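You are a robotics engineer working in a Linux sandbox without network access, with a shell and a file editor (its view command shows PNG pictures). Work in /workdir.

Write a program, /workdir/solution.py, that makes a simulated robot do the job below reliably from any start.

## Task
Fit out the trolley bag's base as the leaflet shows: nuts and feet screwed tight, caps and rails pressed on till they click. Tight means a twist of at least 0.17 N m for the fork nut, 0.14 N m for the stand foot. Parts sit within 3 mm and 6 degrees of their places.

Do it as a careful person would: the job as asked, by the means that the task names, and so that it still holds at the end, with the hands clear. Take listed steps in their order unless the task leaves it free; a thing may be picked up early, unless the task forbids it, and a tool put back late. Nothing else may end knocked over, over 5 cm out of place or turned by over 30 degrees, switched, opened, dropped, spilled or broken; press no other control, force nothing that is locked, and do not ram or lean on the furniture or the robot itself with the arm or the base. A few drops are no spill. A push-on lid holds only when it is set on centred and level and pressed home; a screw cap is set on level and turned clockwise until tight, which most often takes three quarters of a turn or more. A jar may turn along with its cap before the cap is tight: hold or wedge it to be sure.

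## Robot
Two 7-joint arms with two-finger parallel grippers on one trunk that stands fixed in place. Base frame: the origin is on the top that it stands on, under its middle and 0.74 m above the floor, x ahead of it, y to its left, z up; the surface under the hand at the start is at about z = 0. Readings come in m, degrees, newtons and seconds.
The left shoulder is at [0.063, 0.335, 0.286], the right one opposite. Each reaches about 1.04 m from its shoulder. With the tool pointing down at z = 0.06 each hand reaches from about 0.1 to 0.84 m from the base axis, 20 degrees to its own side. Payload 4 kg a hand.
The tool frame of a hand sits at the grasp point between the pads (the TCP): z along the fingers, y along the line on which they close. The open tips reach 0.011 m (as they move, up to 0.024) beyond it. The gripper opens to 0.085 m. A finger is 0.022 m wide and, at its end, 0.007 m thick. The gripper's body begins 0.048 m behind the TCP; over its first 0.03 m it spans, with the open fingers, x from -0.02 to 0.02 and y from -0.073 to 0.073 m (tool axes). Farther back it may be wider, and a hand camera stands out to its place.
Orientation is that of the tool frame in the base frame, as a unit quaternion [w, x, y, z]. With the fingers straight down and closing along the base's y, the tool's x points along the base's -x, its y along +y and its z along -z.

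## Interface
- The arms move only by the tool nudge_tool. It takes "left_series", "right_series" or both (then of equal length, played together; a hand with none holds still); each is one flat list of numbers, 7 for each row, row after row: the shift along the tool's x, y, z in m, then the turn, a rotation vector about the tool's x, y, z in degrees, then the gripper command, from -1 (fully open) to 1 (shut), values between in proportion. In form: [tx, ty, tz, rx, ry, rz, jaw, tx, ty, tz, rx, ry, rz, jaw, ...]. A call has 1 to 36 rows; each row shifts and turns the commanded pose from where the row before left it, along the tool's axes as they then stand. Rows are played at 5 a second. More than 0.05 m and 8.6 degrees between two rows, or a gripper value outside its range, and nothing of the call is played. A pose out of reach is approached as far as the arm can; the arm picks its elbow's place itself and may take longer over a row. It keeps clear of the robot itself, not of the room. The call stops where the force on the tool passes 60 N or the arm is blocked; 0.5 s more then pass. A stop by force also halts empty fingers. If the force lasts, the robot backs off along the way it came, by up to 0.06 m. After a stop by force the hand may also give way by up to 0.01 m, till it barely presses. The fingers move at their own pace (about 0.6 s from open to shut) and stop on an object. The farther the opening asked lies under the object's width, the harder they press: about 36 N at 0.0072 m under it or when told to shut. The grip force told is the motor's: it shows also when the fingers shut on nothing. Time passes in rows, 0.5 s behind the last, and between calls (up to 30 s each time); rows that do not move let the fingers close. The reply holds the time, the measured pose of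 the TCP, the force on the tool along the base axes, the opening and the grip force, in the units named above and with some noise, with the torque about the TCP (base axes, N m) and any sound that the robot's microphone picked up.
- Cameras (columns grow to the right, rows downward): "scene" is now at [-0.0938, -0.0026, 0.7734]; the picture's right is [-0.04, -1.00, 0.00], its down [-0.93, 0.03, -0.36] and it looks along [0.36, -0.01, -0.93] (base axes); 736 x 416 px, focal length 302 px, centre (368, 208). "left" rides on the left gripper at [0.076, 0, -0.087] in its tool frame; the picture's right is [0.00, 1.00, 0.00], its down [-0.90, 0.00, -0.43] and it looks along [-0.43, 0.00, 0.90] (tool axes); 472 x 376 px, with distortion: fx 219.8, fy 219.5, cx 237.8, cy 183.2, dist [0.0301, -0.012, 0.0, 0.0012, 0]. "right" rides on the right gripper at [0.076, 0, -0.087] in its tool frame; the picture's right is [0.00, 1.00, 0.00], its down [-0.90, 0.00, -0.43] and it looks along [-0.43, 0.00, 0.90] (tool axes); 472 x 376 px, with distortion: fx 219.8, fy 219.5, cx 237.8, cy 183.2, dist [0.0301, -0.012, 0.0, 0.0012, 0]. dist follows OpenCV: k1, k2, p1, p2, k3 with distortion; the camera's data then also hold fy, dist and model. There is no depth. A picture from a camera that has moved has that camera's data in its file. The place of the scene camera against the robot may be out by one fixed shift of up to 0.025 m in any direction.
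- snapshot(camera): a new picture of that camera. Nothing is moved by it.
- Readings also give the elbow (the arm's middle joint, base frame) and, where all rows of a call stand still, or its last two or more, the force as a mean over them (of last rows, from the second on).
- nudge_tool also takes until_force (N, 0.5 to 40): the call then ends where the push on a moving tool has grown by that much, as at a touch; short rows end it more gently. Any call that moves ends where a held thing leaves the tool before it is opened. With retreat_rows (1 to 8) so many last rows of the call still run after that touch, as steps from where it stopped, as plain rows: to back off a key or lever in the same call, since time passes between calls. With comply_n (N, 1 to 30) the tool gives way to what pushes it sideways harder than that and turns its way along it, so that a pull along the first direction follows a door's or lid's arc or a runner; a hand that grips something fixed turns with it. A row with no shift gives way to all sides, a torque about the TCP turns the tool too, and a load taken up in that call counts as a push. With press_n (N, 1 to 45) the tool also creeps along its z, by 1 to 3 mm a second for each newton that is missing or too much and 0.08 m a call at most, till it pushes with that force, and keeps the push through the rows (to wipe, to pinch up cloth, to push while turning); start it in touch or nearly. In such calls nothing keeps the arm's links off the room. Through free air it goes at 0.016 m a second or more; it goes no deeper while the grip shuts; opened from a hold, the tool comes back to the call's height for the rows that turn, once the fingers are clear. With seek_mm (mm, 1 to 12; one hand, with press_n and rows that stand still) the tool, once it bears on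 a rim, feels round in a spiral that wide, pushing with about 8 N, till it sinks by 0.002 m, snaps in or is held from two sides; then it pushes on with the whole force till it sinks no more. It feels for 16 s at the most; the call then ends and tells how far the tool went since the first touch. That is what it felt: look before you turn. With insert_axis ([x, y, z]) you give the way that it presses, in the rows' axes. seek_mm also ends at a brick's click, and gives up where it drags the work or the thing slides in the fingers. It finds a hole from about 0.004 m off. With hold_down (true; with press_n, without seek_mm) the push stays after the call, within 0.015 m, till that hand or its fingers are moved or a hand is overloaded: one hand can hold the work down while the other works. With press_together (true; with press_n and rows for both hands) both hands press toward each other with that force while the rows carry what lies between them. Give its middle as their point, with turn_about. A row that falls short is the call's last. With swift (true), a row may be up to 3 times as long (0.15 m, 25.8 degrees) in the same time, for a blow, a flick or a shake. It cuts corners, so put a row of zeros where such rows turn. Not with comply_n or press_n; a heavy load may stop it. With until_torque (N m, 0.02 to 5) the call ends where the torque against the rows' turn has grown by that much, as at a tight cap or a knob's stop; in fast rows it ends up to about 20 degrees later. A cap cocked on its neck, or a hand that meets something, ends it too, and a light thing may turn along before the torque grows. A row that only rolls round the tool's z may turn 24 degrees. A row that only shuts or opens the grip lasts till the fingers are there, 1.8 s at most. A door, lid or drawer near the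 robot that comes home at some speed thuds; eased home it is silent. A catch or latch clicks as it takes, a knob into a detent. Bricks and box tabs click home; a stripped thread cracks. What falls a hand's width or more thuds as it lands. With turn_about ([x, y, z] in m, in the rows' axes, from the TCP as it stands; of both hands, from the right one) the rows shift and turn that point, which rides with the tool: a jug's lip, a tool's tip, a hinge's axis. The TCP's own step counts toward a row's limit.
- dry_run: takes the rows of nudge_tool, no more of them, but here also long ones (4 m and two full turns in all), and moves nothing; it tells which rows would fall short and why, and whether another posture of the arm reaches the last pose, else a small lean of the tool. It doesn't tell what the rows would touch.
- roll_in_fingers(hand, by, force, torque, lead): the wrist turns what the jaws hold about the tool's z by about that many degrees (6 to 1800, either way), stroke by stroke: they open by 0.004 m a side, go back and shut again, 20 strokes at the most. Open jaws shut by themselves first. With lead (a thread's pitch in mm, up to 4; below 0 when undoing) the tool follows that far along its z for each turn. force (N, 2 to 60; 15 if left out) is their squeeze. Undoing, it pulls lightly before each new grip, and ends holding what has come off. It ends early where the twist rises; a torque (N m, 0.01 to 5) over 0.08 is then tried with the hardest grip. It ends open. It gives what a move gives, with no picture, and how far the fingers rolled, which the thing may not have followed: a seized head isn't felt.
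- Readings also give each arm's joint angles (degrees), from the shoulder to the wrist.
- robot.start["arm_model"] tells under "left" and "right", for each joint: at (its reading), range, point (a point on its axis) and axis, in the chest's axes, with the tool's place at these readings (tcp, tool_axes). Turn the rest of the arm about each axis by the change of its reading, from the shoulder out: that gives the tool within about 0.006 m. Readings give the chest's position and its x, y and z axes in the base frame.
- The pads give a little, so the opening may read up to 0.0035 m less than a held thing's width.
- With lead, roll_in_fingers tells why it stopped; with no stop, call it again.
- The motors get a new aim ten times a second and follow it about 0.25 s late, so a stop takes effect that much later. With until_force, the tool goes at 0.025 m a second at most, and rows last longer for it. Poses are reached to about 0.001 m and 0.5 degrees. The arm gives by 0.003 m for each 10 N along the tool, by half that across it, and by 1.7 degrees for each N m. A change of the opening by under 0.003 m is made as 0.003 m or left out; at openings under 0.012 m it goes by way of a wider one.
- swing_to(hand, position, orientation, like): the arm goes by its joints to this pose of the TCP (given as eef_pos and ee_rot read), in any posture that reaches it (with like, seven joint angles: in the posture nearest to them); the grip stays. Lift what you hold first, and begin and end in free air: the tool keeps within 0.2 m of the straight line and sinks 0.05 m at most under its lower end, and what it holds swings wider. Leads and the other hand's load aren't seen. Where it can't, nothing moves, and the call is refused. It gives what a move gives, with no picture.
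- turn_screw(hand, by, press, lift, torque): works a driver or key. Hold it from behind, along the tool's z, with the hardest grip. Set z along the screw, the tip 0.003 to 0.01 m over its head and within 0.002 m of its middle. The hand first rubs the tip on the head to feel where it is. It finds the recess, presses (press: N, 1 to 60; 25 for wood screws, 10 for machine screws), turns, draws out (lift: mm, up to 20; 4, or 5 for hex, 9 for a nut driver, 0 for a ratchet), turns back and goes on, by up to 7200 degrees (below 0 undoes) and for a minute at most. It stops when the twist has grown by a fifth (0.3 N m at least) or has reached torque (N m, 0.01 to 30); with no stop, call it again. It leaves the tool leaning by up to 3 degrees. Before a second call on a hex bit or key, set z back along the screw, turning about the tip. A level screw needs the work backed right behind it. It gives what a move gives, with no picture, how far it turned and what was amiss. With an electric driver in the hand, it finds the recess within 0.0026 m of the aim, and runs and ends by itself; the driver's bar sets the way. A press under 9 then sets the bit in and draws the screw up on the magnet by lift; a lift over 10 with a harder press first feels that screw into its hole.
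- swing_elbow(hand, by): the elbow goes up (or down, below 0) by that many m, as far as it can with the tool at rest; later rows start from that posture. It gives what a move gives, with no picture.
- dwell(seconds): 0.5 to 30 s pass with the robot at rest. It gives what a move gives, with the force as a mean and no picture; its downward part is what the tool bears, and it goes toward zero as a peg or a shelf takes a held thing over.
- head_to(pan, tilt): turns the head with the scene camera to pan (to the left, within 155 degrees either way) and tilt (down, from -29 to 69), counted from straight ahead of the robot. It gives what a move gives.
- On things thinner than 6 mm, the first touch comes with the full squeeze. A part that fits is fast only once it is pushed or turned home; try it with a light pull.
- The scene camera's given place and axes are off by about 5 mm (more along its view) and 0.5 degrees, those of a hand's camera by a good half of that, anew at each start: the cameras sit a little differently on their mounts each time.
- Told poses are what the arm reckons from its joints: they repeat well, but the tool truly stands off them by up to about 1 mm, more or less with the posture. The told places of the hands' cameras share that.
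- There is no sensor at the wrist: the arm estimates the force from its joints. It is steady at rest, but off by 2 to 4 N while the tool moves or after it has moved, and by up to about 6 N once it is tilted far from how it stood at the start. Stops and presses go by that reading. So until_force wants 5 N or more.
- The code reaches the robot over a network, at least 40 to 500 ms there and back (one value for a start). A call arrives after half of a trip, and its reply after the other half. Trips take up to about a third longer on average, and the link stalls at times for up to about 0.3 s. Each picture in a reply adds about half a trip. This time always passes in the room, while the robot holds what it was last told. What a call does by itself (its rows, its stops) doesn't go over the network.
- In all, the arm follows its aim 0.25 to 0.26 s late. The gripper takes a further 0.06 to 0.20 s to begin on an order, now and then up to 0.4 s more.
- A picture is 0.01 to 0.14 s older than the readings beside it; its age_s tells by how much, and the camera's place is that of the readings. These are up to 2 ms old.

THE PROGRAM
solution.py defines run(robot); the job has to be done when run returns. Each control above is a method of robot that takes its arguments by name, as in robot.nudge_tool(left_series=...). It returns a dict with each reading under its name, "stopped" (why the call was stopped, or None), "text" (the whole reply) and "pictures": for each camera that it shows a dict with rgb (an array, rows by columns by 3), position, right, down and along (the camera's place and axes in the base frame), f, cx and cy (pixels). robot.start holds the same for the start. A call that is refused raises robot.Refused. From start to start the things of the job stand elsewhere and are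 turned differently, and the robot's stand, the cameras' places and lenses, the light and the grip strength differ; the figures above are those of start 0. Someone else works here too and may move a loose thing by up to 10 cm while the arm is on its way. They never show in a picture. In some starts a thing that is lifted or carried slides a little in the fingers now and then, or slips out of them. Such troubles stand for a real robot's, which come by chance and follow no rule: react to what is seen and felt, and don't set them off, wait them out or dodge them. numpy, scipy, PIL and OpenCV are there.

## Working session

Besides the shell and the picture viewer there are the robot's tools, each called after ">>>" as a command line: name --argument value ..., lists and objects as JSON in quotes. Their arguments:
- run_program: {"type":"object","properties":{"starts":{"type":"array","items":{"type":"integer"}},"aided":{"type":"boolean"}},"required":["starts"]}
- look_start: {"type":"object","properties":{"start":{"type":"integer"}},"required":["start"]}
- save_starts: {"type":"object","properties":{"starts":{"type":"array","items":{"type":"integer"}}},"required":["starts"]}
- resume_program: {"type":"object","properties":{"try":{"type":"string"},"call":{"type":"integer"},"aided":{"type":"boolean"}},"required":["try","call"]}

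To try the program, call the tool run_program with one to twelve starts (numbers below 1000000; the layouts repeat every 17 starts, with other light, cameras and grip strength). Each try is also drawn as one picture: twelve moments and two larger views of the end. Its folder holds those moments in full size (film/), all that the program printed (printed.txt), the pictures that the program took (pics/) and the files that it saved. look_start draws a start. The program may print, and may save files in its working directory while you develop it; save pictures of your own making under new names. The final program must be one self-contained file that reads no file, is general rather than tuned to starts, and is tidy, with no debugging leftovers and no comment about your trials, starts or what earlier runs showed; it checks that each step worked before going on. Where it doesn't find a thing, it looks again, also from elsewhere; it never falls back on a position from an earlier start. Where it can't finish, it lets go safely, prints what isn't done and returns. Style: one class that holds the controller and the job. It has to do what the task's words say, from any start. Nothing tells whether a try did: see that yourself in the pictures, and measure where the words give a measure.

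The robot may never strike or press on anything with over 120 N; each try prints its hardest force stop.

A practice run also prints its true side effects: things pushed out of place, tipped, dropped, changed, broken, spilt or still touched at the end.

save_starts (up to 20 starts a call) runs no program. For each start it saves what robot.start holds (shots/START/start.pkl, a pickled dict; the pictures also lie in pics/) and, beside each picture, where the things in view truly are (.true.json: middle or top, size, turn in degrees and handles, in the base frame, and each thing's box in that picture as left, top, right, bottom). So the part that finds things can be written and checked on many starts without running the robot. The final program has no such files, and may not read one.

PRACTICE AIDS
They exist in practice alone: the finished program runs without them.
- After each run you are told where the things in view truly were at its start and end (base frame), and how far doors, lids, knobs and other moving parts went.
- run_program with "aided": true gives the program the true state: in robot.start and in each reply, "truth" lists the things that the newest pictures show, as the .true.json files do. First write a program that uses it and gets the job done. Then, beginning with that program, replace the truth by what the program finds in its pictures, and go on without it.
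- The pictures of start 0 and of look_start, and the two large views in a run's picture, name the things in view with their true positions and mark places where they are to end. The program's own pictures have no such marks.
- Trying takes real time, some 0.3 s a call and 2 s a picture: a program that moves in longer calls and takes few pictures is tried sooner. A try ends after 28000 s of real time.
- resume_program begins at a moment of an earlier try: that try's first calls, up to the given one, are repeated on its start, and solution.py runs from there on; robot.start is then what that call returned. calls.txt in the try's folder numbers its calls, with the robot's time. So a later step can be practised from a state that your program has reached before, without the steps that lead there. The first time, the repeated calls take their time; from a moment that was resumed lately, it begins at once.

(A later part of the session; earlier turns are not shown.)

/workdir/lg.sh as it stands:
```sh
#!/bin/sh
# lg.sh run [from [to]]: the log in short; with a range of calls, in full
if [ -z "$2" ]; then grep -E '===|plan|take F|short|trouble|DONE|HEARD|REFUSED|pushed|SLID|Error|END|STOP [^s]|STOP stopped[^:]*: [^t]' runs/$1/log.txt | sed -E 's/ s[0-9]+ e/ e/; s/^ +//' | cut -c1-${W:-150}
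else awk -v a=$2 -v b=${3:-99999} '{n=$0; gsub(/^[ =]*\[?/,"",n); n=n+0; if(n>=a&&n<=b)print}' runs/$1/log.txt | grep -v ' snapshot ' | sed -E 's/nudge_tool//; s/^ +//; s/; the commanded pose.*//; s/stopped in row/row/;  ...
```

```bash
cd /workdir && W=190 ./lg.sh 028_start135 126 252
```

```text
126 t422   l[245.6 177.7  75.2] l1 y68 w41.3 F[-1  0 -1]
127 t423   l[244.1 177.8 130.4] l1 y68 w41.3 F[-1  0 -2]
[128]   pan share 0.8283 650.5020
[128]   pan [241.6  69.3  37.1] [-0.3   0.11  0.26]
[128]   standoff [0.76 0.79 0.8  0.69 0.38 0.39 0.39 0.38] 82.0258
[128] confirm 0.0004 True
[128] DONE fork nut L true-est [-1.2  0.7  0. ] yaw135.0 tilt0
=== [128] t423 cpu36 fork nut R try 1
[128] plan left fork nut[414 468  13]z0.76 s308 e0.86 g1.2 cost7.7 lean40 w25 open41 rest None
129 t426   l[244.4 178.  147.4] l1 y68 w41.3 F[ 0  1 -2]
130 t426   l[244.2 178.  147.2] l1 y68 w50.5 F[ 0  0 -1]
131 t432 swing_to  l[363.5 414.  145.9] l40 y-176 w50.5 F[ 0 -2  0] dq102 off1
[132]   - fork nut[414 468  13]z0.76 s308 e0.86 g1.2
[132] again None
[132] take False
=== [132] t432 cpu38 fork nut R try 2
[132] plan left fork nut[ 107 -265   12]z-0.00 s676 e0.66 g1.6 cost37.5 lean30 w25 open33 rest [-0. -0. -1.]
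133 t435   l[363.6 414.  146. ] l40 y-176 w50.5 F[ 0 -2  0]
134 t436   l[364.4 414.1 197. ] l40 y-176 w50.5 F[-1 -2 -2]
135 t439 swing_to  l[ 105.2 -182.1  210. ] l30 y90 w50.5 F[ 1  4 -3] dq57 off2
136 t440   l[ 104.9 -181.4  159.3] l30 y90 w50.5 F[ 0  3 -4]
138 t442   l[ 104.6 -225.3  159.1] l30 y90 w50.5 F[-1  3 -2]
139 t443   l[ 105.  -224.8   80.4] l30 y90 w50.5 F[-1  5 -4]
[140]   - stand foot[ 141 -124   40]z1.00 s2897 e0.82 g1.5
[140]   - handle cap[  64 -257    7]z1.00 s484 e0.76 g1.6
[140]   + stand foot[ 141 -124   40]z1.00 s2902 e0.82 g1.0 true-est [-0.9  0.7  0.1] yaw-169.0 tilt0
[140]   + handle cap[  63 -256    7]z1.00 s1220 e0.66 g0.8 true-est [ 50.7 502.4   1.3] yaw79.0 tilt86
[140] again left fork nut[ 109 -265   13]z-0.00 s337 e0.60 g1.6 cost39.0 lean30 w25 open37 rest [-0. -0. -1.]
141 t447   l[ 107.6 -225.4   81.3] l30 y89 w37.2 F[ 0  2 -3]
142 t450  {'until_force': 6} l[ 107.2 -253.    33.5] l30 y89 w37.2 F[ 0  2 -3]
143 t451   l[ 107.2 -254.4   39. ] l30 y89 w0.0 F[-2  4 -1]
144 t452   l[ 107.2 -253.2   32.8] l30 y88 w36.7 F[-2  4 -3]
145 t453   l[ 107.9 -225.1   81.6] l30 y88 w36.7 F[-1  4 -4]
[145] take False
=== [145] t453 cpu41 fork nut R try 3
[145] plan left fork nut[ 109 -265   13]z-0.00 s337 e0.60 ginf cost38.9 lean30 w25 open37 rest [-0. -0. -1.]
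146 t457   l[ 107.8 -224.4  158.2] l30 y88 w36.7 F[ 0  4 -2]
147 t458   l[ 108.3 -225.4  158. ] l30 y88 w50.0 F[-1  4 -2]
148 t459 swing_to  l[ 109.3 -182.2  159.7] l30 y88 w50.0 F[ 0  4 -3] dq8 off1
[149]   - fork nut[ 109 -265   13]z-0.00 s337 e0.60 ginf
[149]   + fork nut[ 112 -283   12]z0.66 s234 e0.49 g1.2 true-est [-4.4 -3.9  0.2] yaw88.0 tilt90
[149] again None
[149] take False
=== [149] t459 cpu44 fork nut R try 4
151 t462   l[ 109.  -182.5  159.4] l30 y88 w84.8 F[ 0  4 -2]
152 t465 swing_to  l[ 420.9 -313.9  155.4] l20 y-150 w84.8 F[ 0  3 -3] dq62 off0
[153] plan left fork nut[ 112 -283   12]z0.66 s234 e0.49 g1.2 cost18.7 lean27 w25 open33 rest [-0. -0. -1.]
154 t470   l[ 420.8 -313.8  156. ] l20 y-150 w50.0 F[-1  2 -2]
155 t474 swing_to  l[ 148.6 -315.8  152.3] l28 y-86 w50.0 F[ 0  4 -2] dq59 off1
[156]   - fork nut[ 112 -283   12]z0.66 s234 e0.49 g1.2
[156]   + fork nut[ 110 -287   13]z0.00 s615 e0.75 g1.1 true-est [-1.9 -0.  -0.5] yaw88.0 tilt90
[156] again None
[156] take False
=== [156] t474 cpu49 fork nut R try 5
[156] plan left fork nut[ 110 -287   13]z0.00 s615 e0.75 g1.1 cost30.7 lean45 w25 open29 rest [1. 0. 0.]
157 t479   l[ 148.8 -315.9  152.3] l28 y-86 w50.0 F[ 0  4 -2]
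158 t481 swing_to  l[ 171.3 -241.6  146.2] l45 y-94 w50.0 F[ 1  4 -3] dq29 off1
160 t482   l[ 167.6 -290.9  145.2] l45 y-94 w50.0 F[ 0  4 -2]
161 t484   l[ 167.2 -290.8   65.9] l45 y-94 w50.0 F[-1  4 -4]
[162]   - axle cap[ 218 -240   26]z-0.00 s255 e0.72 g1.5
[162]   + axle cap[ 218 -240   26]z0.00 s3765 e0.70 g0.5 true-est [-0.8  0.2  0. ] yaw0.0 tilt90
[162] again left fork nut[ 110 -287   13]z0.00 s615 e0.75 g1.1 cost32.3 lean45 w25 open29 rest [1. 0. 0.]
163 t486   l[ 167.3 -290.9   66.4] l45 y-94 w28.8 F[ 0  3 -3]
164 t489  {'until_force': 6} l[ 133.6 -289.    33.1] l45 y-94 w28.8 F[ 2  3 -2] STOP row 11: touch
165 t490  {'until_force': 6} l[ 134.4 -289.3   33. ] l45 y-94 w29.3 F[ 2  3 -1] STOP row 2: touch
166 t491   l[ 133.9 -288.8   33. ] l45 y-94 w28.8 F[1 2 0]
167 t493   l[ 172.6 -291.2   70.3] l45 y-94 w28.8 F[ 0  2 -2]
[167] take False
=== [167] t493 cpu55 fork nut R try 6
[167] plan left fork nut[ 110 -287   13]z0.00 s615 e0.75 ginf cost32.4 lean45 w25 open29 rest [1. 0. 0.]
168 t498   l[ 172.7 -290.9  148.8] l45 y-94 w28.8 F[ 2  4 -3]
169 t499   l[ 172.6 -291.   148.8] l45 y-94 w50.0 F[ 2  4 -2]
170 t501 swing_to  l[ 171.5 -241.2  146.3] l45 y-94 w50.0 F[ 1  3 -2] dq24 off1
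172 t502   l[ 167.3 -290.2  145.2] l45 y-94 w50.0 F[ 1  3 -3]
173 t504   l[ 167.4 -291.    66. ] l45 y-94 w50.0 F[ 1  3 -2]
[174] again left fork nut[ 110 -287   13]z0.00 s615 e0.75 ginf cost34.3 lean45 w25 open29 rest [1. 0. 0.]
175 t506   l[ 167.5 -290.8   66.5] l45 y-94 w28.8 F[ 1  3 -1]
176 t509  {'until_force': 6} l[ 126.6 -287.7   26.6] l45 y-94 w28.8 F[-1  2 -1]
177 t510   l[ 128.4 -288.3   28. ] l45 y-94 w23.2 F[-1  3 -1]
178 t510   l[ 128.5 -288.5   33.9] l45 y-94 w23.2 F[ 1  4 -2] H[ 0.2 -0.   2.9]t90
179 t511   l[ 132.9 -288.2   37.7] l45 y-94 w23.2 F[ 1  3 -2] H[-0.2  0.2  3. ]t90
180 t512   l[ 132.7 -288.    37.5] l45 y-94 w23.2 F[ 1  3 -2] H[-0.2  0.5  2.7]t90
181 t513   l[ 172.1 -290.8   76. ] l45 y-94 w23.2 F[ 1  3 -2] H[-0.1  0.7  3.4]t90
[181] take True
182 t514   l[ 171.5 -291.2  152.5] l45 y-94 w23.2 F[ 1  3 -3] H[-0.1  0.3  2.6]t90
183 t516   l[ 168.2 -271.2  182. ] l45 y-94 w23.2 F[ 1  4 -3] H[-0.2  0.2  2. ]t90
184 t519 swing_to  l[319.7  60.7 182. ] l45 y-120 w23.2 F[ 1  2 -3] dq51 off1 H[0.6 0.7 2.6]t90
185 t520   l[319.7  60.6 152.4] l45 y-120 w23.2 F[ 0  1 -2] H[0.2 0.6 2.2]t90
[186]   held share [0.69 0.65] 144.0996
[186]   held [ 1.3 -0.   1.3] [-0.   -0.17 -0.  ] true-est [-1.5  0.1  0.2] yaw64.0 tilt90
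187 t521   l[319.7  60.5 154.2] l45 y-120 w23.2 F[ 1  2 -1] H[-1.4  0.5  0.7]t90
188 t522   l[320.2  60.3 103.6] l45 y-120 w23.2 F[ 2  2 -1] H[-1.4  0.6  1.4]t90
189 t525  {'until_force': 6} l[320.1  60.7  65. ] l45 y-120 w23.2 F[2 3 0] H[-1.6  0.9  0.8]t90 STOP row 9: touch
190 t526   l[320.   60.8  64.9] l45 y-120 w41.3 F[ 2  3 -1]
191 t527   l[353.8  41.  103.8] l45 y-120 w41.3 F[ 1  2 -1]
=== [191] t527 cpu60 fork nut R try 7
[191] plan right fork nut[304  70  50]z-0.00 s0 e1.00 ginf cost14.0 lean45 w25 open41 rest [-0. -0. -1.]
192 t530   r[ 269.6 -579.5  329.8] l0 y150 w50.5 F[ 1  1 -1]
193 t531   l[353.5  41.2 148.5] l45 y-120 w41.3 F[ 1  2 -1]
194 t536 swing_to  l[269.9 580.1 330.1] l0 y30 w41.3 F[-1  0 -1] dq96 off10
195 t543 swing_to  r[230.4  53.5 146.5] l45 y60 w50.5 F[ 0  2 -2] dq132 off2
[196]   - axle pin[ 271 -217   27]z-0.00 s196 e0.61 g1.5
[196]   - fork nut[304  70  50]z-0.00 s0 e1.00 ginf
[196]   + axle pin[ 282 -244   17]z-0.00 s268 e0.73 g1.7 true-est [-10.8  26.8  10.3] yaw0.0 tilt90
[196]   + handle cap[316  66  45]z0.00 s147 e0.44 g1.0 true-est [-202.3  180.5  -37.2] yaw79.0 tilt86
[196] again None
[196] take False
=== [196] t543 cpu64 fork nut R try 8
198 t546   r[230.6  53.5 146.6] l45 y60 w85.3 F[ 0  2 -2]
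199 t547   r[230.7  53.6 191.5] l45 y60 w85.3 F[ 0  0 -1]
200 t550 swing_to  r[116.  160.1 188.9] l20 y-0 w85.3 F[ 0  1 -1] dq49 off4
201 t551   r[115.5 159.4  96.2] l20 y0 w85.3 F[-1  0  1]
[202]   - handle cap[115 246   8]z-0.00 s1019 e0.72 g1.5
[202]   + handle cap[113 246   9]z-0.00 s648 e0.87 g0.9 true-est [ 0.6  0.3 -0.5] yaw79.0 tilt86
[202]   + stand foot[  9 327  15]z-0.05 s1037 e0.86 g1.1 true-est [191.5  -0.2  24.5] yaw93.0 tilt0
203 t553   r[115.3 158.9 139.5] l20 y0 w85.3 F[0 1 0]
204 t556 swing_to  r[226.  281.8 150.7] l0 y30 w85.3 F[ 0  2 -1] dq59 off3
[205]   - axle cap[217 380  26]z0.00 s422 e0.71 g1.4
[205]   - stand foot[200 327  39]z1.00 s937 e0.85 g1.4
[205]   + axle cap[216 381  26]z0.00 s750 e0.75 g1.0 true-est [ 0.8 -0.5  0. ] yaw180.0 tilt90
[205]   + stand foot[199 327  42]z1.00 s2033 e0.81 g0.9 true-est [ 0.5 -0.2 -1.8] yaw93.0 tilt0
206 t561 swing_to  r[ 191.8 -122.3  151.8] l0 y90 w85.3 F[ 1  0 -1] dq80 off4
[207]   + fork nut[301  69  50]z-0.00 s429 e0.82 g1.5 true-est [ 0.7  0.6 -0.5] yaw63.0 tilt90
208 t565 swing_to  r[ 106.1 -181.3  139.2] l20 y150 w85.3 F[ 0  0 -1] dq46 off2
209 t566   r[ 106.6 -181.2   94.1] l20 y150 w85.3 F[ 0  0 -2]
[210]   - axle pin[ 282 -244   17]z-0.00 s268 e0.73 g1.7
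[210]   + handle cap[ 282 -244   17]z0.00 s460 e0.69 g1.2 true-est [-219.2  -12.3   -9.9] yaw-52.0 tilt0
[210]   + fork nut[  18 -309   12]z-0.00 s707 e0.82 g1.0 true-est [284.2 379.4  36.5] yaw63.0 tilt90
[210] plan right fork nut[301  69  50]z-0.00 s429 e0.82 g1.5 cost14.7 lean45 w25 open41 rest [-0. -0. -1.]
211 t573   r[ 106.5 -181.1  139.6] l20 y150 w85.3 F[ 0  0 -2]
212 t574   r[ 106.4 -181.2  139.4] l20 y150 w50.5 F[ 0  0 -2]
213 t575   r[ 106.1 -181.3  148.1] l20 y150 w50.5 F[ 0  0 -2]
214 t582 swing_to  r[227.1  50.8 146.6] l45 y63 w50.5 F[ 0  1 -2] dq119 off2
[215]   - fork nut[301  69  50]z-0.00 s429 e0.82 g1.5
[215]   + axle pin[ 309 -267   16]z-0.00 s87 e0.48 g1.9 true-est [-37.7  50.1  10.6] yaw0.0 tilt90
[215] again None
[215] take False
=== [215] t582 cpu73 fork nut R try 9
[215] plan None
[215] SHOVE fork nut[  18 -309   12]z-0.00 s707 e0.82 g1.0 [ 0.87 -0.5   0.  ] 57.9797
216 t594   l[270.1 580.1 330.3] l0 y30 w12.5 F[-1  0 -1]
217 t601 swing_to  r[ 269.4 -580.1  329.7] l0 y150 w50.5 F[ 0  2 -1] dq133 off10
[217] trouble the left hand finds no clear way
=== [217] t601 cpu87 fork nut R try 10
[217] plan None
[217] SHOVE fork nut[  18 -309   12]z-0.00 s707 e0.82 g1.0 [ 0.87 -0.5   0.  ] 59.9020
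218 t614   l[270.  580.1 330.2] l0 y30 w12.5 F[-1  0 -1]
[218] trouble the left hand finds no clear way
=== [218] t614 cpu100 fork nut R try 11
[218] plan None
[218] SHOVE fork nut[  18 -309   12]z-0.00 s707 e0.82 g1.0 [ 0.87 -0.5   0.  ] 61.9020
219 t629   l[270.  580.1 330.2] l0 y30 w12.5 F[ 0  1 -1]
[219] trouble the left hand finds no clear way
=== [219] t629 cpu113 fork nut R try 12
[220]   - handle cap[316  66  45]z0.00 s147 e0.44 g1.0
[220]   - axle pin[ 309 -267   16]z-0.00 s87 e0.48 g1.9
[220]   + fork nut[301  70  49]z-0.00 s169 e0.84 g2.7 true-est [ 0.7 -0.3 -0.5] yaw63.0 tilt90
[220]   + axle pin[ 273 -217   27]z0.00 s227 e0.71 g2.8 true-est [-1.6  0.5  0.2] yaw0.0 tilt90
221 t635   l[270.1 580.  330.2] l0 y30 w85.3 F[-1  1 -1]
222 t640 swing_to  l[124.8 226.4 140. ] l35 y-150 w85.3 F[ 1  0 -2] dq94 off0
223 t641   l[124.4 227.1 129. ] l35 y-150 w85.3 F[ 2  0 -1]
225 t642   l[124.1 227.  141.1] l35 y-150 w85.3 F[ 1  1 -1]
[225] REFUSED swing_to it found no way there; nothing moved
226 t648 swing_to  l[-13.2 327.5 140.1] l35 y90 w85.3 F[-1  0 -2] dq102 off3
[227]   + axle pin[187  90  45]z0.00 s87 e0.43 g1.9 true-est [ 83.5 267.8 -17.7] yaw-180.0 tilt90
228 t654 swing_to  l[297.4 402.  138.7] l0 y150 w85.3 F[-1  1  0] dq103 off1
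[229]   - axle pin[272 358  27]z-0.00 s614 e0.78 g1.5
[229]   - skid rail[308 344  17]z1.00 s3643 e0.96 g1.5
[229]   + axle pin[273 358  27]z-0.00 s621 e0.48 g0.9 true-est [-3.2  0.1  0.2] yaw-180.0 tilt90
[229]   + skid rail[310 344  16]z1.00 s3620 e0.89 g1.0 true-est [-1.7 -0.4  1.6] yaw-177.0 tilt0
230 t656 swing_to  l[245.3 353.4 150.9] l0 y120 w85.3 F[ 0  0 -2] dq20 off6
[231] plan left fork nut[301  70  49]z-0.00 s169 e0.84 g2.7 cost14.5 lean21 w25 open41 rest [-0. -0. -1.]
232 t663   l[245.3 353.4 150.9] l0 y120 w50.5 F[ 0  1 -2]
233 t667 swing_to  l[296.7 106.8 153.3] l21 y60 w50.5 F[-1  0 -3] dq73 off2
235 t668   l[272.8  64.7 153.9] l21 y60 w50.5 F[-1  1 -1]
236 t669   l[273.1  64.5 120.1] l21 y60 w50.5 F[-1  1 -1]
[237]   - fork nut[303  71  50]z-0.01 s652 e0.79 g2.7
[237]   + fork nut[303  71  49]z-0.01 s1155 e0.78 g0.8 true-est [-1.2 -1.   0. ] yaw63.0 tilt90
[237] again left fork nut[303  71  49]z-0.01 s1155 e0.78 g0.8 cost14.8 lean21 w25 open41 rest [-0. -0. -1.]
238 t673   l[275.1  62.9 120. ] l22 y65 w41.3 F[-1 -1 -3]
239 t676  {'until_force': 6} l[293.8  69.3  68.7] l22 y65 w41.3 F[-2 -2 -2]
240 t677   l[293.8  69.2  69.8] l22 y65 w24.0 F[ 0 -1  2]
241 t678   l[294.3  69.5 157. ] l22 y65 w23.5 F[-2  1 -2] H[ 0.8 -0.5  1.1]t90
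[241] take True
242 t680   l[293.6  69.6 187.1] l22 y65 w23.5 F[-1  1 -1] H[ 0.5 -0.6  2.4]t90
243 t684 swing_to  l[237.7  69.3 180. ] l52 y90 w23.5 F[ 1  3 -3] dq54 off5 H[ 1.  -0.3  1.5]t23
244 t684   l[237.4  69.4 149.5] l52 y90 w23.5 F[ 1  4 -3] H[ 0.5 -0.4  1.6]t23
[245]   held share [0.78 0.72] 90.4100
[245]   SLID [ 2.2  0.1 -1.7] [0.   0.16 0.01] true-est [-1.6 -0.4 -3.4] yaw76.0 tilt23
246 t686   l[237.4  69.1 147.4] l52 y90 w23.5 F[ 2  5 -4] H[-1.6 -0.1  3.3]t23
247 t687   l[237.4  69.2 102.4] l52 y90 w23.5 F[ 1  5 -3] H[-1.1 -0.2  4. ]t23
248 t689  {'until_force': 6} l[237.9  69.5  62.5] l52 y90 w23.5 F[-1  4 -2] H[-1.5 -0.5  3.7]t23 STOP row 9: touch
249 t690   l[237.9  69.5  62.4] l52 y90 w41.5 F[ 0  4 -3]
250 t692   l[281.4  70.   96.4] l52 y90 w41.5 F[ 0  5 -2]
=== [250] t692 cpu126 fork nut R try 13
[250] plan left fork nut[222  70  45]z1.00 s0 e1.00 ginf cost1.5 lean0 w25 open41 rest None
251 t693   l[280.5  69.  147.5] l52 y90 w41.5 F[ 1  6 -1]
252 t694   l[280.7  69.3 147.3] l52 y90 w50.5 F[ 1  5 -2]
```

```bash
cd /workdir && W=170 ./lg.sh 028_start135 319 410
```

```text
[319]   pan share 0.8561 531.0654
[319]   pan [240.5  70.1  36.5] [-0.14  0.01  0.62]
[319]   standoff [0.66 0.59 0.59 0.59 0.55 0.52 0.47 0.43] 80.0303
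[319] confirm -0.0003 True
[319] DONE wheel R true-est [-0.6  0.4 -1. ] yaw-179.0 tilt90
=== [319] t956 cpu131 axle pin L try 1
[319] plan left axle pin[ 273 -217   27]z0.00 s227 e0.71 g2.8 cost8.2 lean15 w16 open32 rest None
320 t957   l[304.  -36.9 165.5] l0 y90 w50.8 F[ 0  2 -1]
321 t964 swing_to  l[ 301.1 -248.1  153. ] l15 y-180 w50.8 F[-1  1 -1] dq113 off1
[322]   - handle cap[ 282 -244   17]z0.00 s460 e0.69 g1.2
[322]   - axle pin[ 273 -217   27]z0.00 s227 e0.71 g2.8
[322]   + axle pin[ 273 -214   15]z-0.09 s337 e0.66 g1.1 true-est [-2.  -2.6 12. ] yaw0.0 tilt90
[322] again left axle pin[ 273 -214   15]z-0.09 s337 e0.66 g1.1 cost5.9 lean5 w16 open32 rest None
323 t966   l[ 271.6 -238.8  146.7] l5 y178 w50.8 F[-2  2 -4]
324 t967   l[ 272.1 -238.5   91.6] l5 y178 w50.8 F[ 1  2 -2]
[325]   - grab handle[ 393 -335   23]z0.99 s4076 e0.60 g1.5
[325]   + grab handle[ 393 -334   24]z1.00 s13966 e0.62 g1.0 true-est [-0.9  0.3 -0.8] yaw-97.0 tilt6
[325] again left axle pin[ 273 -214   15]z-0.09 s879 e0.66 g1.1 cost5.7 lean5 w16 open32 rest None
326 t969   l[ 272.1 -238.5   91.9] l5 y178 w31.5 F[ 1  2 -2]
327 t972  {'until_force': 6} l[ 271.7 -243.2   37. ] l5 y178 w31.5 F[ 0  1 -2]
328 t973   l[ 271.1 -243.6   37.2] l5 y178 w15.5 F[-3  0 -2]
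329 t975   l[ 271.8 -243.5  153.2] l5 y178 w15.5 F[ 0  1 -2] H[  3.6   0.5 -11.6]t90
[329] take True
330 t976   l[ 271.9 -243.9  183.7] l5 y178 w15.5 F[0 1 0] H[  3.1   0.6 -11.1]t90
331 t983 swing_to  l[251.6 263.9 182.1] l0 y0 w15.5 F[ 1  1 -3] dq128 off4 H[  2.9   0.2 -11.4]t85
332 t984   l[252.3 263.5 151.9] l0 y0 w15.5 F[ 0  2 -2] H[  3.3  -0.5 -11.6]t85
[333]   held share [0.4  0.33 0.26 0.26] 126.1978
[333]   SLID [-0.   0.1 -3.8] [-0.    0.05 -0.02] true-est [-0.6  3.3  7.8] yaw155.0 tilt85
[333]   pan share 0.5918 150.2383
[333]   pan [241.8  70.   37. ] [-0.    0.02  0.47]
334 t987   l[274.3 104.2 149.2] l0 y0 w15.5 F[ 0  1 -2] H[ 2.7 -0.6 -7.2]t84
335 t988   l[274.1 104.5  70.5] l0 y0 w15.5 F[-2  0 -1] H[ 3.4 -0.4 -7.9]t84
336 t991  {'until_force': 6} l[274.1 104.8  61.3] l0 y0 w15.5 F[-1  2 -1] H[ 3.1 -0.4 -7.1]t84 STOP row 8: touch
[337]   held share [0.18 0.17] 125.4941
[337]   held [0. 0. 0.] [0. 0. 0.] true-est [-0.4  3.2  8.1] yaw154.0 tilt84
338 t992   l[274.5 104.1 149.2] l0 y0 w15.5 F[ 1  1 -1] H[ 2.7 -0.8 -8.4]t85
[338] INJECT -1
[338]   pan share 0.5883 146.8528
[338]   pan [241.8  70.   37. ] [-0.    0.01  0.45]
339 t994   l[302.5 266.7 149.6] l3 y1 w15.5 F[ 0  1 -2] H[ 2.7  0.  -6.7]t88
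340 t996   l[302.2 265.9  88.1] l3 y1 w15.5 F[ 0  2 -2] H[ 2.5 -0.6 -7.3]t88
[341]   pan share 0.5788 232.2973
[341]   pan [241.6  70.2  37.2] [0.01 0.03 0.4 ]
[341] aim [302.5  210.25  88.48]
342 t997   l[302.2 263.2  88.5] l3 y1 w15.5 F[-1  0 -2] H[ 3.2 -0.6 -6.8]t88
343 t998  {'until_force': 6} l[302.1 255.8  88.1] l3 y1 w15.5 F[-1  0 -2] H[ 2.6 -0.5 -7.3]t88 STOP row 5: touch
[343] short 0.0455
344 t999   l[302.5 263.4  89.1] l3 y1 w15.5 F[ 0  0 -2] H[ 3.   0.1 -7.3]t88
345 t1000   l[302.4 263.7  88.1] l4 y0 w15.5 F[ 0  1 -1] H[ 3.5 -0.5 -6.7]t89
346 t1001  {'until_force': 6} l[302.1 255.2  88.1] l4 y0 w15.5 F[-1  0 -3] H[ 3.  -0.2 -6.7]t89 STOP row 5: touch
[346] short 0.0449
347 t1002   l[302.2 263.7  88.1] l4 y0 w15.5 F[-1  1 -2] H[ 3.5 -0.3 -6.6]t88
348 t1003   l[302.8 263.2  88.5] l1 y0 w15.5 F[ 1  1 -1] H[ 3.5 -0.1 -6.9]t86
349 t1004  {'until_force': 6} l[301.6 253.7  88.2] l1 y0 w15.5 F[ 0  2 -3] H[ 3.   0.1 -7.3]t86 STOP row 6: touch
[349] short 0.0434
350 t1005   l[302.8 263.   89. ] l1 y1 w15.5 F[ 1  1 -2] H[ 2.7 -0.2 -7.3]t85
351 t1006   l[303.5 263.   88.2] l5 y0 w15.5 F[-1  0 -1] H[ 3.  -0.6 -7.3]t90
352 t1008  {'until_force': 6} l[302.8 252.8  88.4] l5 y0 w15.5 F[ 0  1 -2] H[ 3.2  0.  -7.1]t90 STOP row 6: touch
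[352] short 0.0425
353 t1009   l[302.4 263.1  88.2] l5 y0 w15.5 F[1 1 0] H[ 2.9 -0.5 -7.2]t90
354 t1010   l[302.6 263.5 150.7] l5 y0 w15.5 F[ 1  2 -3] H[ 2.5 -0.8 -6.8]t90
[354]   pan share 0.5782 232.3099
[354]   pan [241.6  70.2  37.2] [0.01 0.03 0.4 ]
355 t1012   l[274.4 104.9 149.7] l3 y0 w15.5 F[-1  1 -2] H[ 3.6 -0.7 -7.5]t87
356 t1013   l[274.4 105.1  70.8] l3 y0 w15.5 F[ 0  2 -2] H[ 3.3  0.3 -7.4]t87
357 t1016  {'until_force': 6} l[274.5 105.   61.4] l3 y0 w15.5 F[1 0 0] H[ 3.4 -0.8 -6.8]t87 STOP row 8: touch
[358]   held share [0.31 0.21] 125.1806
[358]   held [0. 0. 0.] [0. 0. 0.] true-est [-0.9  3.1  7.1] yaw167.0 tilt87
359 t1017   l[274.5 104.6 150.2] l3 y0 w15.5 F[ 0  0 -1] H[ 2.8 -0.8 -7.2]t87
[359] INJECT -1
[359]   pan share 0.5823 232.2973
[359]   pan [241.6  70.2  37.2] [0.01 0.02 0.4 ]
360 t1019   l[302.2 265.5 150.3] l6 y1 w15.5 F[ 0  2 -1] H[ 3.3 -0.6 -5.9]t91
361 t1021   l[301.4 265.5  88. ] l6 y1 w15.5 F[-1  2 -2] H[ 3.2 -0.8 -5.3]t91
[362]   pan share 0.5368 212.8042
[362]   pan [242.5  69.9  37.1] [-0.01  0.03  0.8 ]
[362] aim [302.41 209.54  88.53]
363 t1022   l[301.6 262.4  88.5] l6 y1 w15.2 F[-1  2 -1] H[ 3.4 -0.  -5.8]t91
364 t1024  {'until_force': 6} l[302.  252.5  88. ] l6 y1 w15.5 F[-2  2 -2] H[ 3.3 -0.4 -6.3]t90 STOP row 6: touch
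[364] short 0.0430
365 t1024   l[301.7 262.6  88.4] l6 y1 w15.5 F[-1  1 -2] H[ 3.2 -0.1 -5.9]t90
366 t1025   l[302.  262.3  88.4] l7 y1 w15.5 F[ 1  1 -3] H[ 3.4 -0.5 -6.3]t91
367 t1027  {'until_force': 6} l[300.7 250.5  88.9] l7 y1 w15.5 F[ 1  0 -2] H[ 3.1 -0.3 -5.8]t91 STOP row 6: touch
[367] short 0.0410
368 t1028   l[301.3 262.1  88.5] l7 y1 w15.5 F[ 0  0 -1] H[ 2.6 -0.8 -6.2]t91
369 t1029   l[301.9 262.4  88.1] l3 y1 w15.5 F[ 1  1 -2] H[ 2.8 -0.4 -6. ]t88
370 t1031  {'until_force': 6} l[301.8 251.1  88.2] l3 y1 w15.5 F[ 0  1 -2] H[ 3.1 -0.4 -5.9]t88 STOP row 6: touch
[370] short 0.0416
371 t1032   l[302.1 262.8  88.9] l3 y1 w15.5 F[ 0  1 -2] H[ 2.4 -0.7 -6.2]t88
372 t1032   l[302.7 262.1  88.6] l8 y0 w15.5 F[ 0  0 -2] H[ 3.2 -1.  -5.7]t93
373 t1034  {'until_force': 6} l[301.7 250.1  88.3] l8 y1 w15.5 F[ 1  3 -3] H[ 3.3 -0.  -6. ]t93 STOP row 7: touch
[373] short 0.0406
374 t1035   l[302.3 262.2  88.9] l8 y1 w15.5 F[ 1  0 -2] H[ 3.1 -0.6 -5.5]t92
375 t1036   l[300.3 262.3  88.3] l6 y1 w15.5 F[ 0  1 -2] H[ 2.5  0.2 -5.8]t90
376 t1038  {'until_force': 6} l[300.5 250.3  88.5] l6 y1 w15.5 F[0 1 0] H[ 2.5 -0.  -5.6]t89 STOP row 7: touch
[376] short 0.0408
377 t1039   l[301.  263.3  89.2] l6 y1 w15.5 F[ 0  1 -2] H[ 2.6 -0.6 -5.9]t89
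378 t1039   l[303.2 262.8  88.7] l4 y1 w15.5 F[ 0  1 -1] H[ 3.3 -0.7 -5.6]t88
379 t1041  {'until_force': 6} l[303.  249.5  88.5] l4 y1 w15.5 F[ 0  3 -1] H[ 2.6 -0.5 -5.8]t88 STOP row 7: touch
[379] short 0.0399
380 t1042   l[302.  262.2  88.3] l4 y1 w15.5 F[ 0  1 -1] H[ 3.  -0.5 -5.9]t88
381 t1043   l[302.  262.8  88.9] l10 y1 w15.5 F[ 1  0 -2] H[ 3.3 -0.5 -6.1]t94
382 t1046  {'until_force': 6} l[301.7 227.2  87.4] l10 y1 w15.2 F[-2  3 -3] H[ 2.6 -0.2 -4.7]t96 STOP row 14: touch
[382] short 0.0177
383 t1048   l[301.6 262.8  88.3] l10 y1 w15.2 F[ 1  1 -1] H[ 3.  -0.1 -4.6]t96
384 t1049   l[301.2 262.4  88. ] l2 y1 w15.2 F[ 0  1 -1] H[ 2.9 -0.7 -4.6]t89
385 t1050  {'until_force': 6} l[300.7 249.7  88.4] l2 y1 w15.2 F[ 0  2 -2] H[ 2.7 -0.3 -5. ]t88 STOP row 7: touch
[385] short 0.0402
386 t1052   l[301.3 262.8  88.2] l2 y1 w15.2 F[ 0  0 -2] H[ 2.6 -0.9 -5.2]t88
387 t1052   l[303.2 262.4  89. ] l8 y1 w15.2 F[ 1 -1 -1] H[ 2.9 -0.6 -5.1]t94
388 t1054  {'until_force': 6} l[302.6 247.5  87.8] l8 y1 w15.2 F[-2  2 -1] H[ 2.7  0.1 -4.3]t94 STOP row 8: touch
[388] short 0.0379
389 t1055   l[303.3 262.5  88.7] l8 y1 w15.2 F[-1  1 -2] H[ 2.8 -0.7 -4.3]t94
390 t1056   l[300.7 262.   88.6] l8 y1 w15.2 F[ 0  0 -2] H[ 3.3 -0.1 -4.4]t94
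391 t1058  {'until_force': 6} l[300.1 247.   88.4] l8 y1 w15.2 F[ 0  2 -3] H[ 3.2 -0.5 -4.8]t95 STOP row 8: touch
[391] short 0.0375
392 t1059   l[300.3 262.3  88.1] l8 y1 w15.2 F[ 1  0 -2] H[ 2.9 -0.8 -4. ]t94
393 t1060   l[302.6 262.6  88.6] l1 y1 w15.2 F[-1  2 -2] H[ 2.9 -0.  -4.5]t88
394 t1062  {'until_force': 6} l[301.9 249.7  88.9] l1 y1 w15.2 F[ 0  1 -2] H[ 2.8 -0.4 -4. ]t88 STOP row 7: touch
[394] short 0.0402
395 t1063   l[302.6 262.7  88.6] l1 y1 w15.2 F[ 0  1 -2] H[ 2.9 -0.1 -4.3]t88
396 t1064   l[302.7 262.5  88.5] l11 y1 w15.2 F[2 0 0] H[ 3.1 -0.2 -5. ]t98
397 t1066  {'until_force': 6} l[302.2 245.9  89.1] l11 y1 w15.2 F[ 1  0 -1] H[ 2.8 -0.7 -5.4]t97 STOP row 8: touch
[397] short 0.0364
398 t1067   l[302.3 262.9  88.9] l11 y1 w15.2 F[ 1  1 -1] H[ 2.6  0.1 -4.9]t98
[398] trouble the axle pin doesn't go into its place
399 t1068   l[302.  262.3 151.9] l11 y1 w15.2 F[-1 -1 -1] H[ 3.2 -0.5 -4.6]t97
400 t1069   l[301.9 261.9 181.4] l11 y1 w15.2 F[-1  1 -1] H[ 2.5 -0.4 -4.2]t97
401 t1071 swing_to  l[289.4  95.5 180.8] l6 y-29 w15.2 F[-2  0 -2] dq13 off1 H[ 2.6 -0.5 -4.5]t92
402 t1073   l[290.2  95.6 150.1] l6 y-29 w15.2 F[ 0  0 -1] H[ 2.6 -0.2 -4.2]t92
[403]   held share [0.44 0.43 0.44 0.43] 115.5238
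[403]   held [ 0.   0.1 -0.1] [ 0.    0.1  -0.04] true-est [0.7 2.  4.4] yaw162.0 tilt92
404 t1074   l[290.1  95.7 150.1] l6 y-29 w15.2 F[ 0  0 -1] H[ 2.5 -0.2 -4.1]t92
405 t1075   l[289.3  95.4 102.7] l6 y-30 w15.2 F[-1  1 -2] H[ 2.7 -0.3 -4.6]t92
406 t1078  {'until_force': 6} l[289.5  95.3  61.9] l6 y-30 w15.2 F[-1  0  0] H[ 2.8 -0.5 -5.4]t92
407 t1079   l[289.4  95.4  61.8] l6 y-30 w32.0 F[-1  0 -2]
408 t1080   l[286.4  89.4 116.7] l6 y-30 w32.5 F[-1  1 -2]
409 t1081   l[286.5  89.6 116.7] l6 y-30 w40.5 F[-1  1 -2]
410 t1083   l[283.8  84.7 171.9] l6 y-30 w40.5 F[ 2  0 -2]
=== [410] t1083 cpu137 axle pin L try 2
[410] plan left axle pin[275  70  45]z0.00 s0 e1.00 ginf cost7.6 lean0 w16 open32 rest None
```

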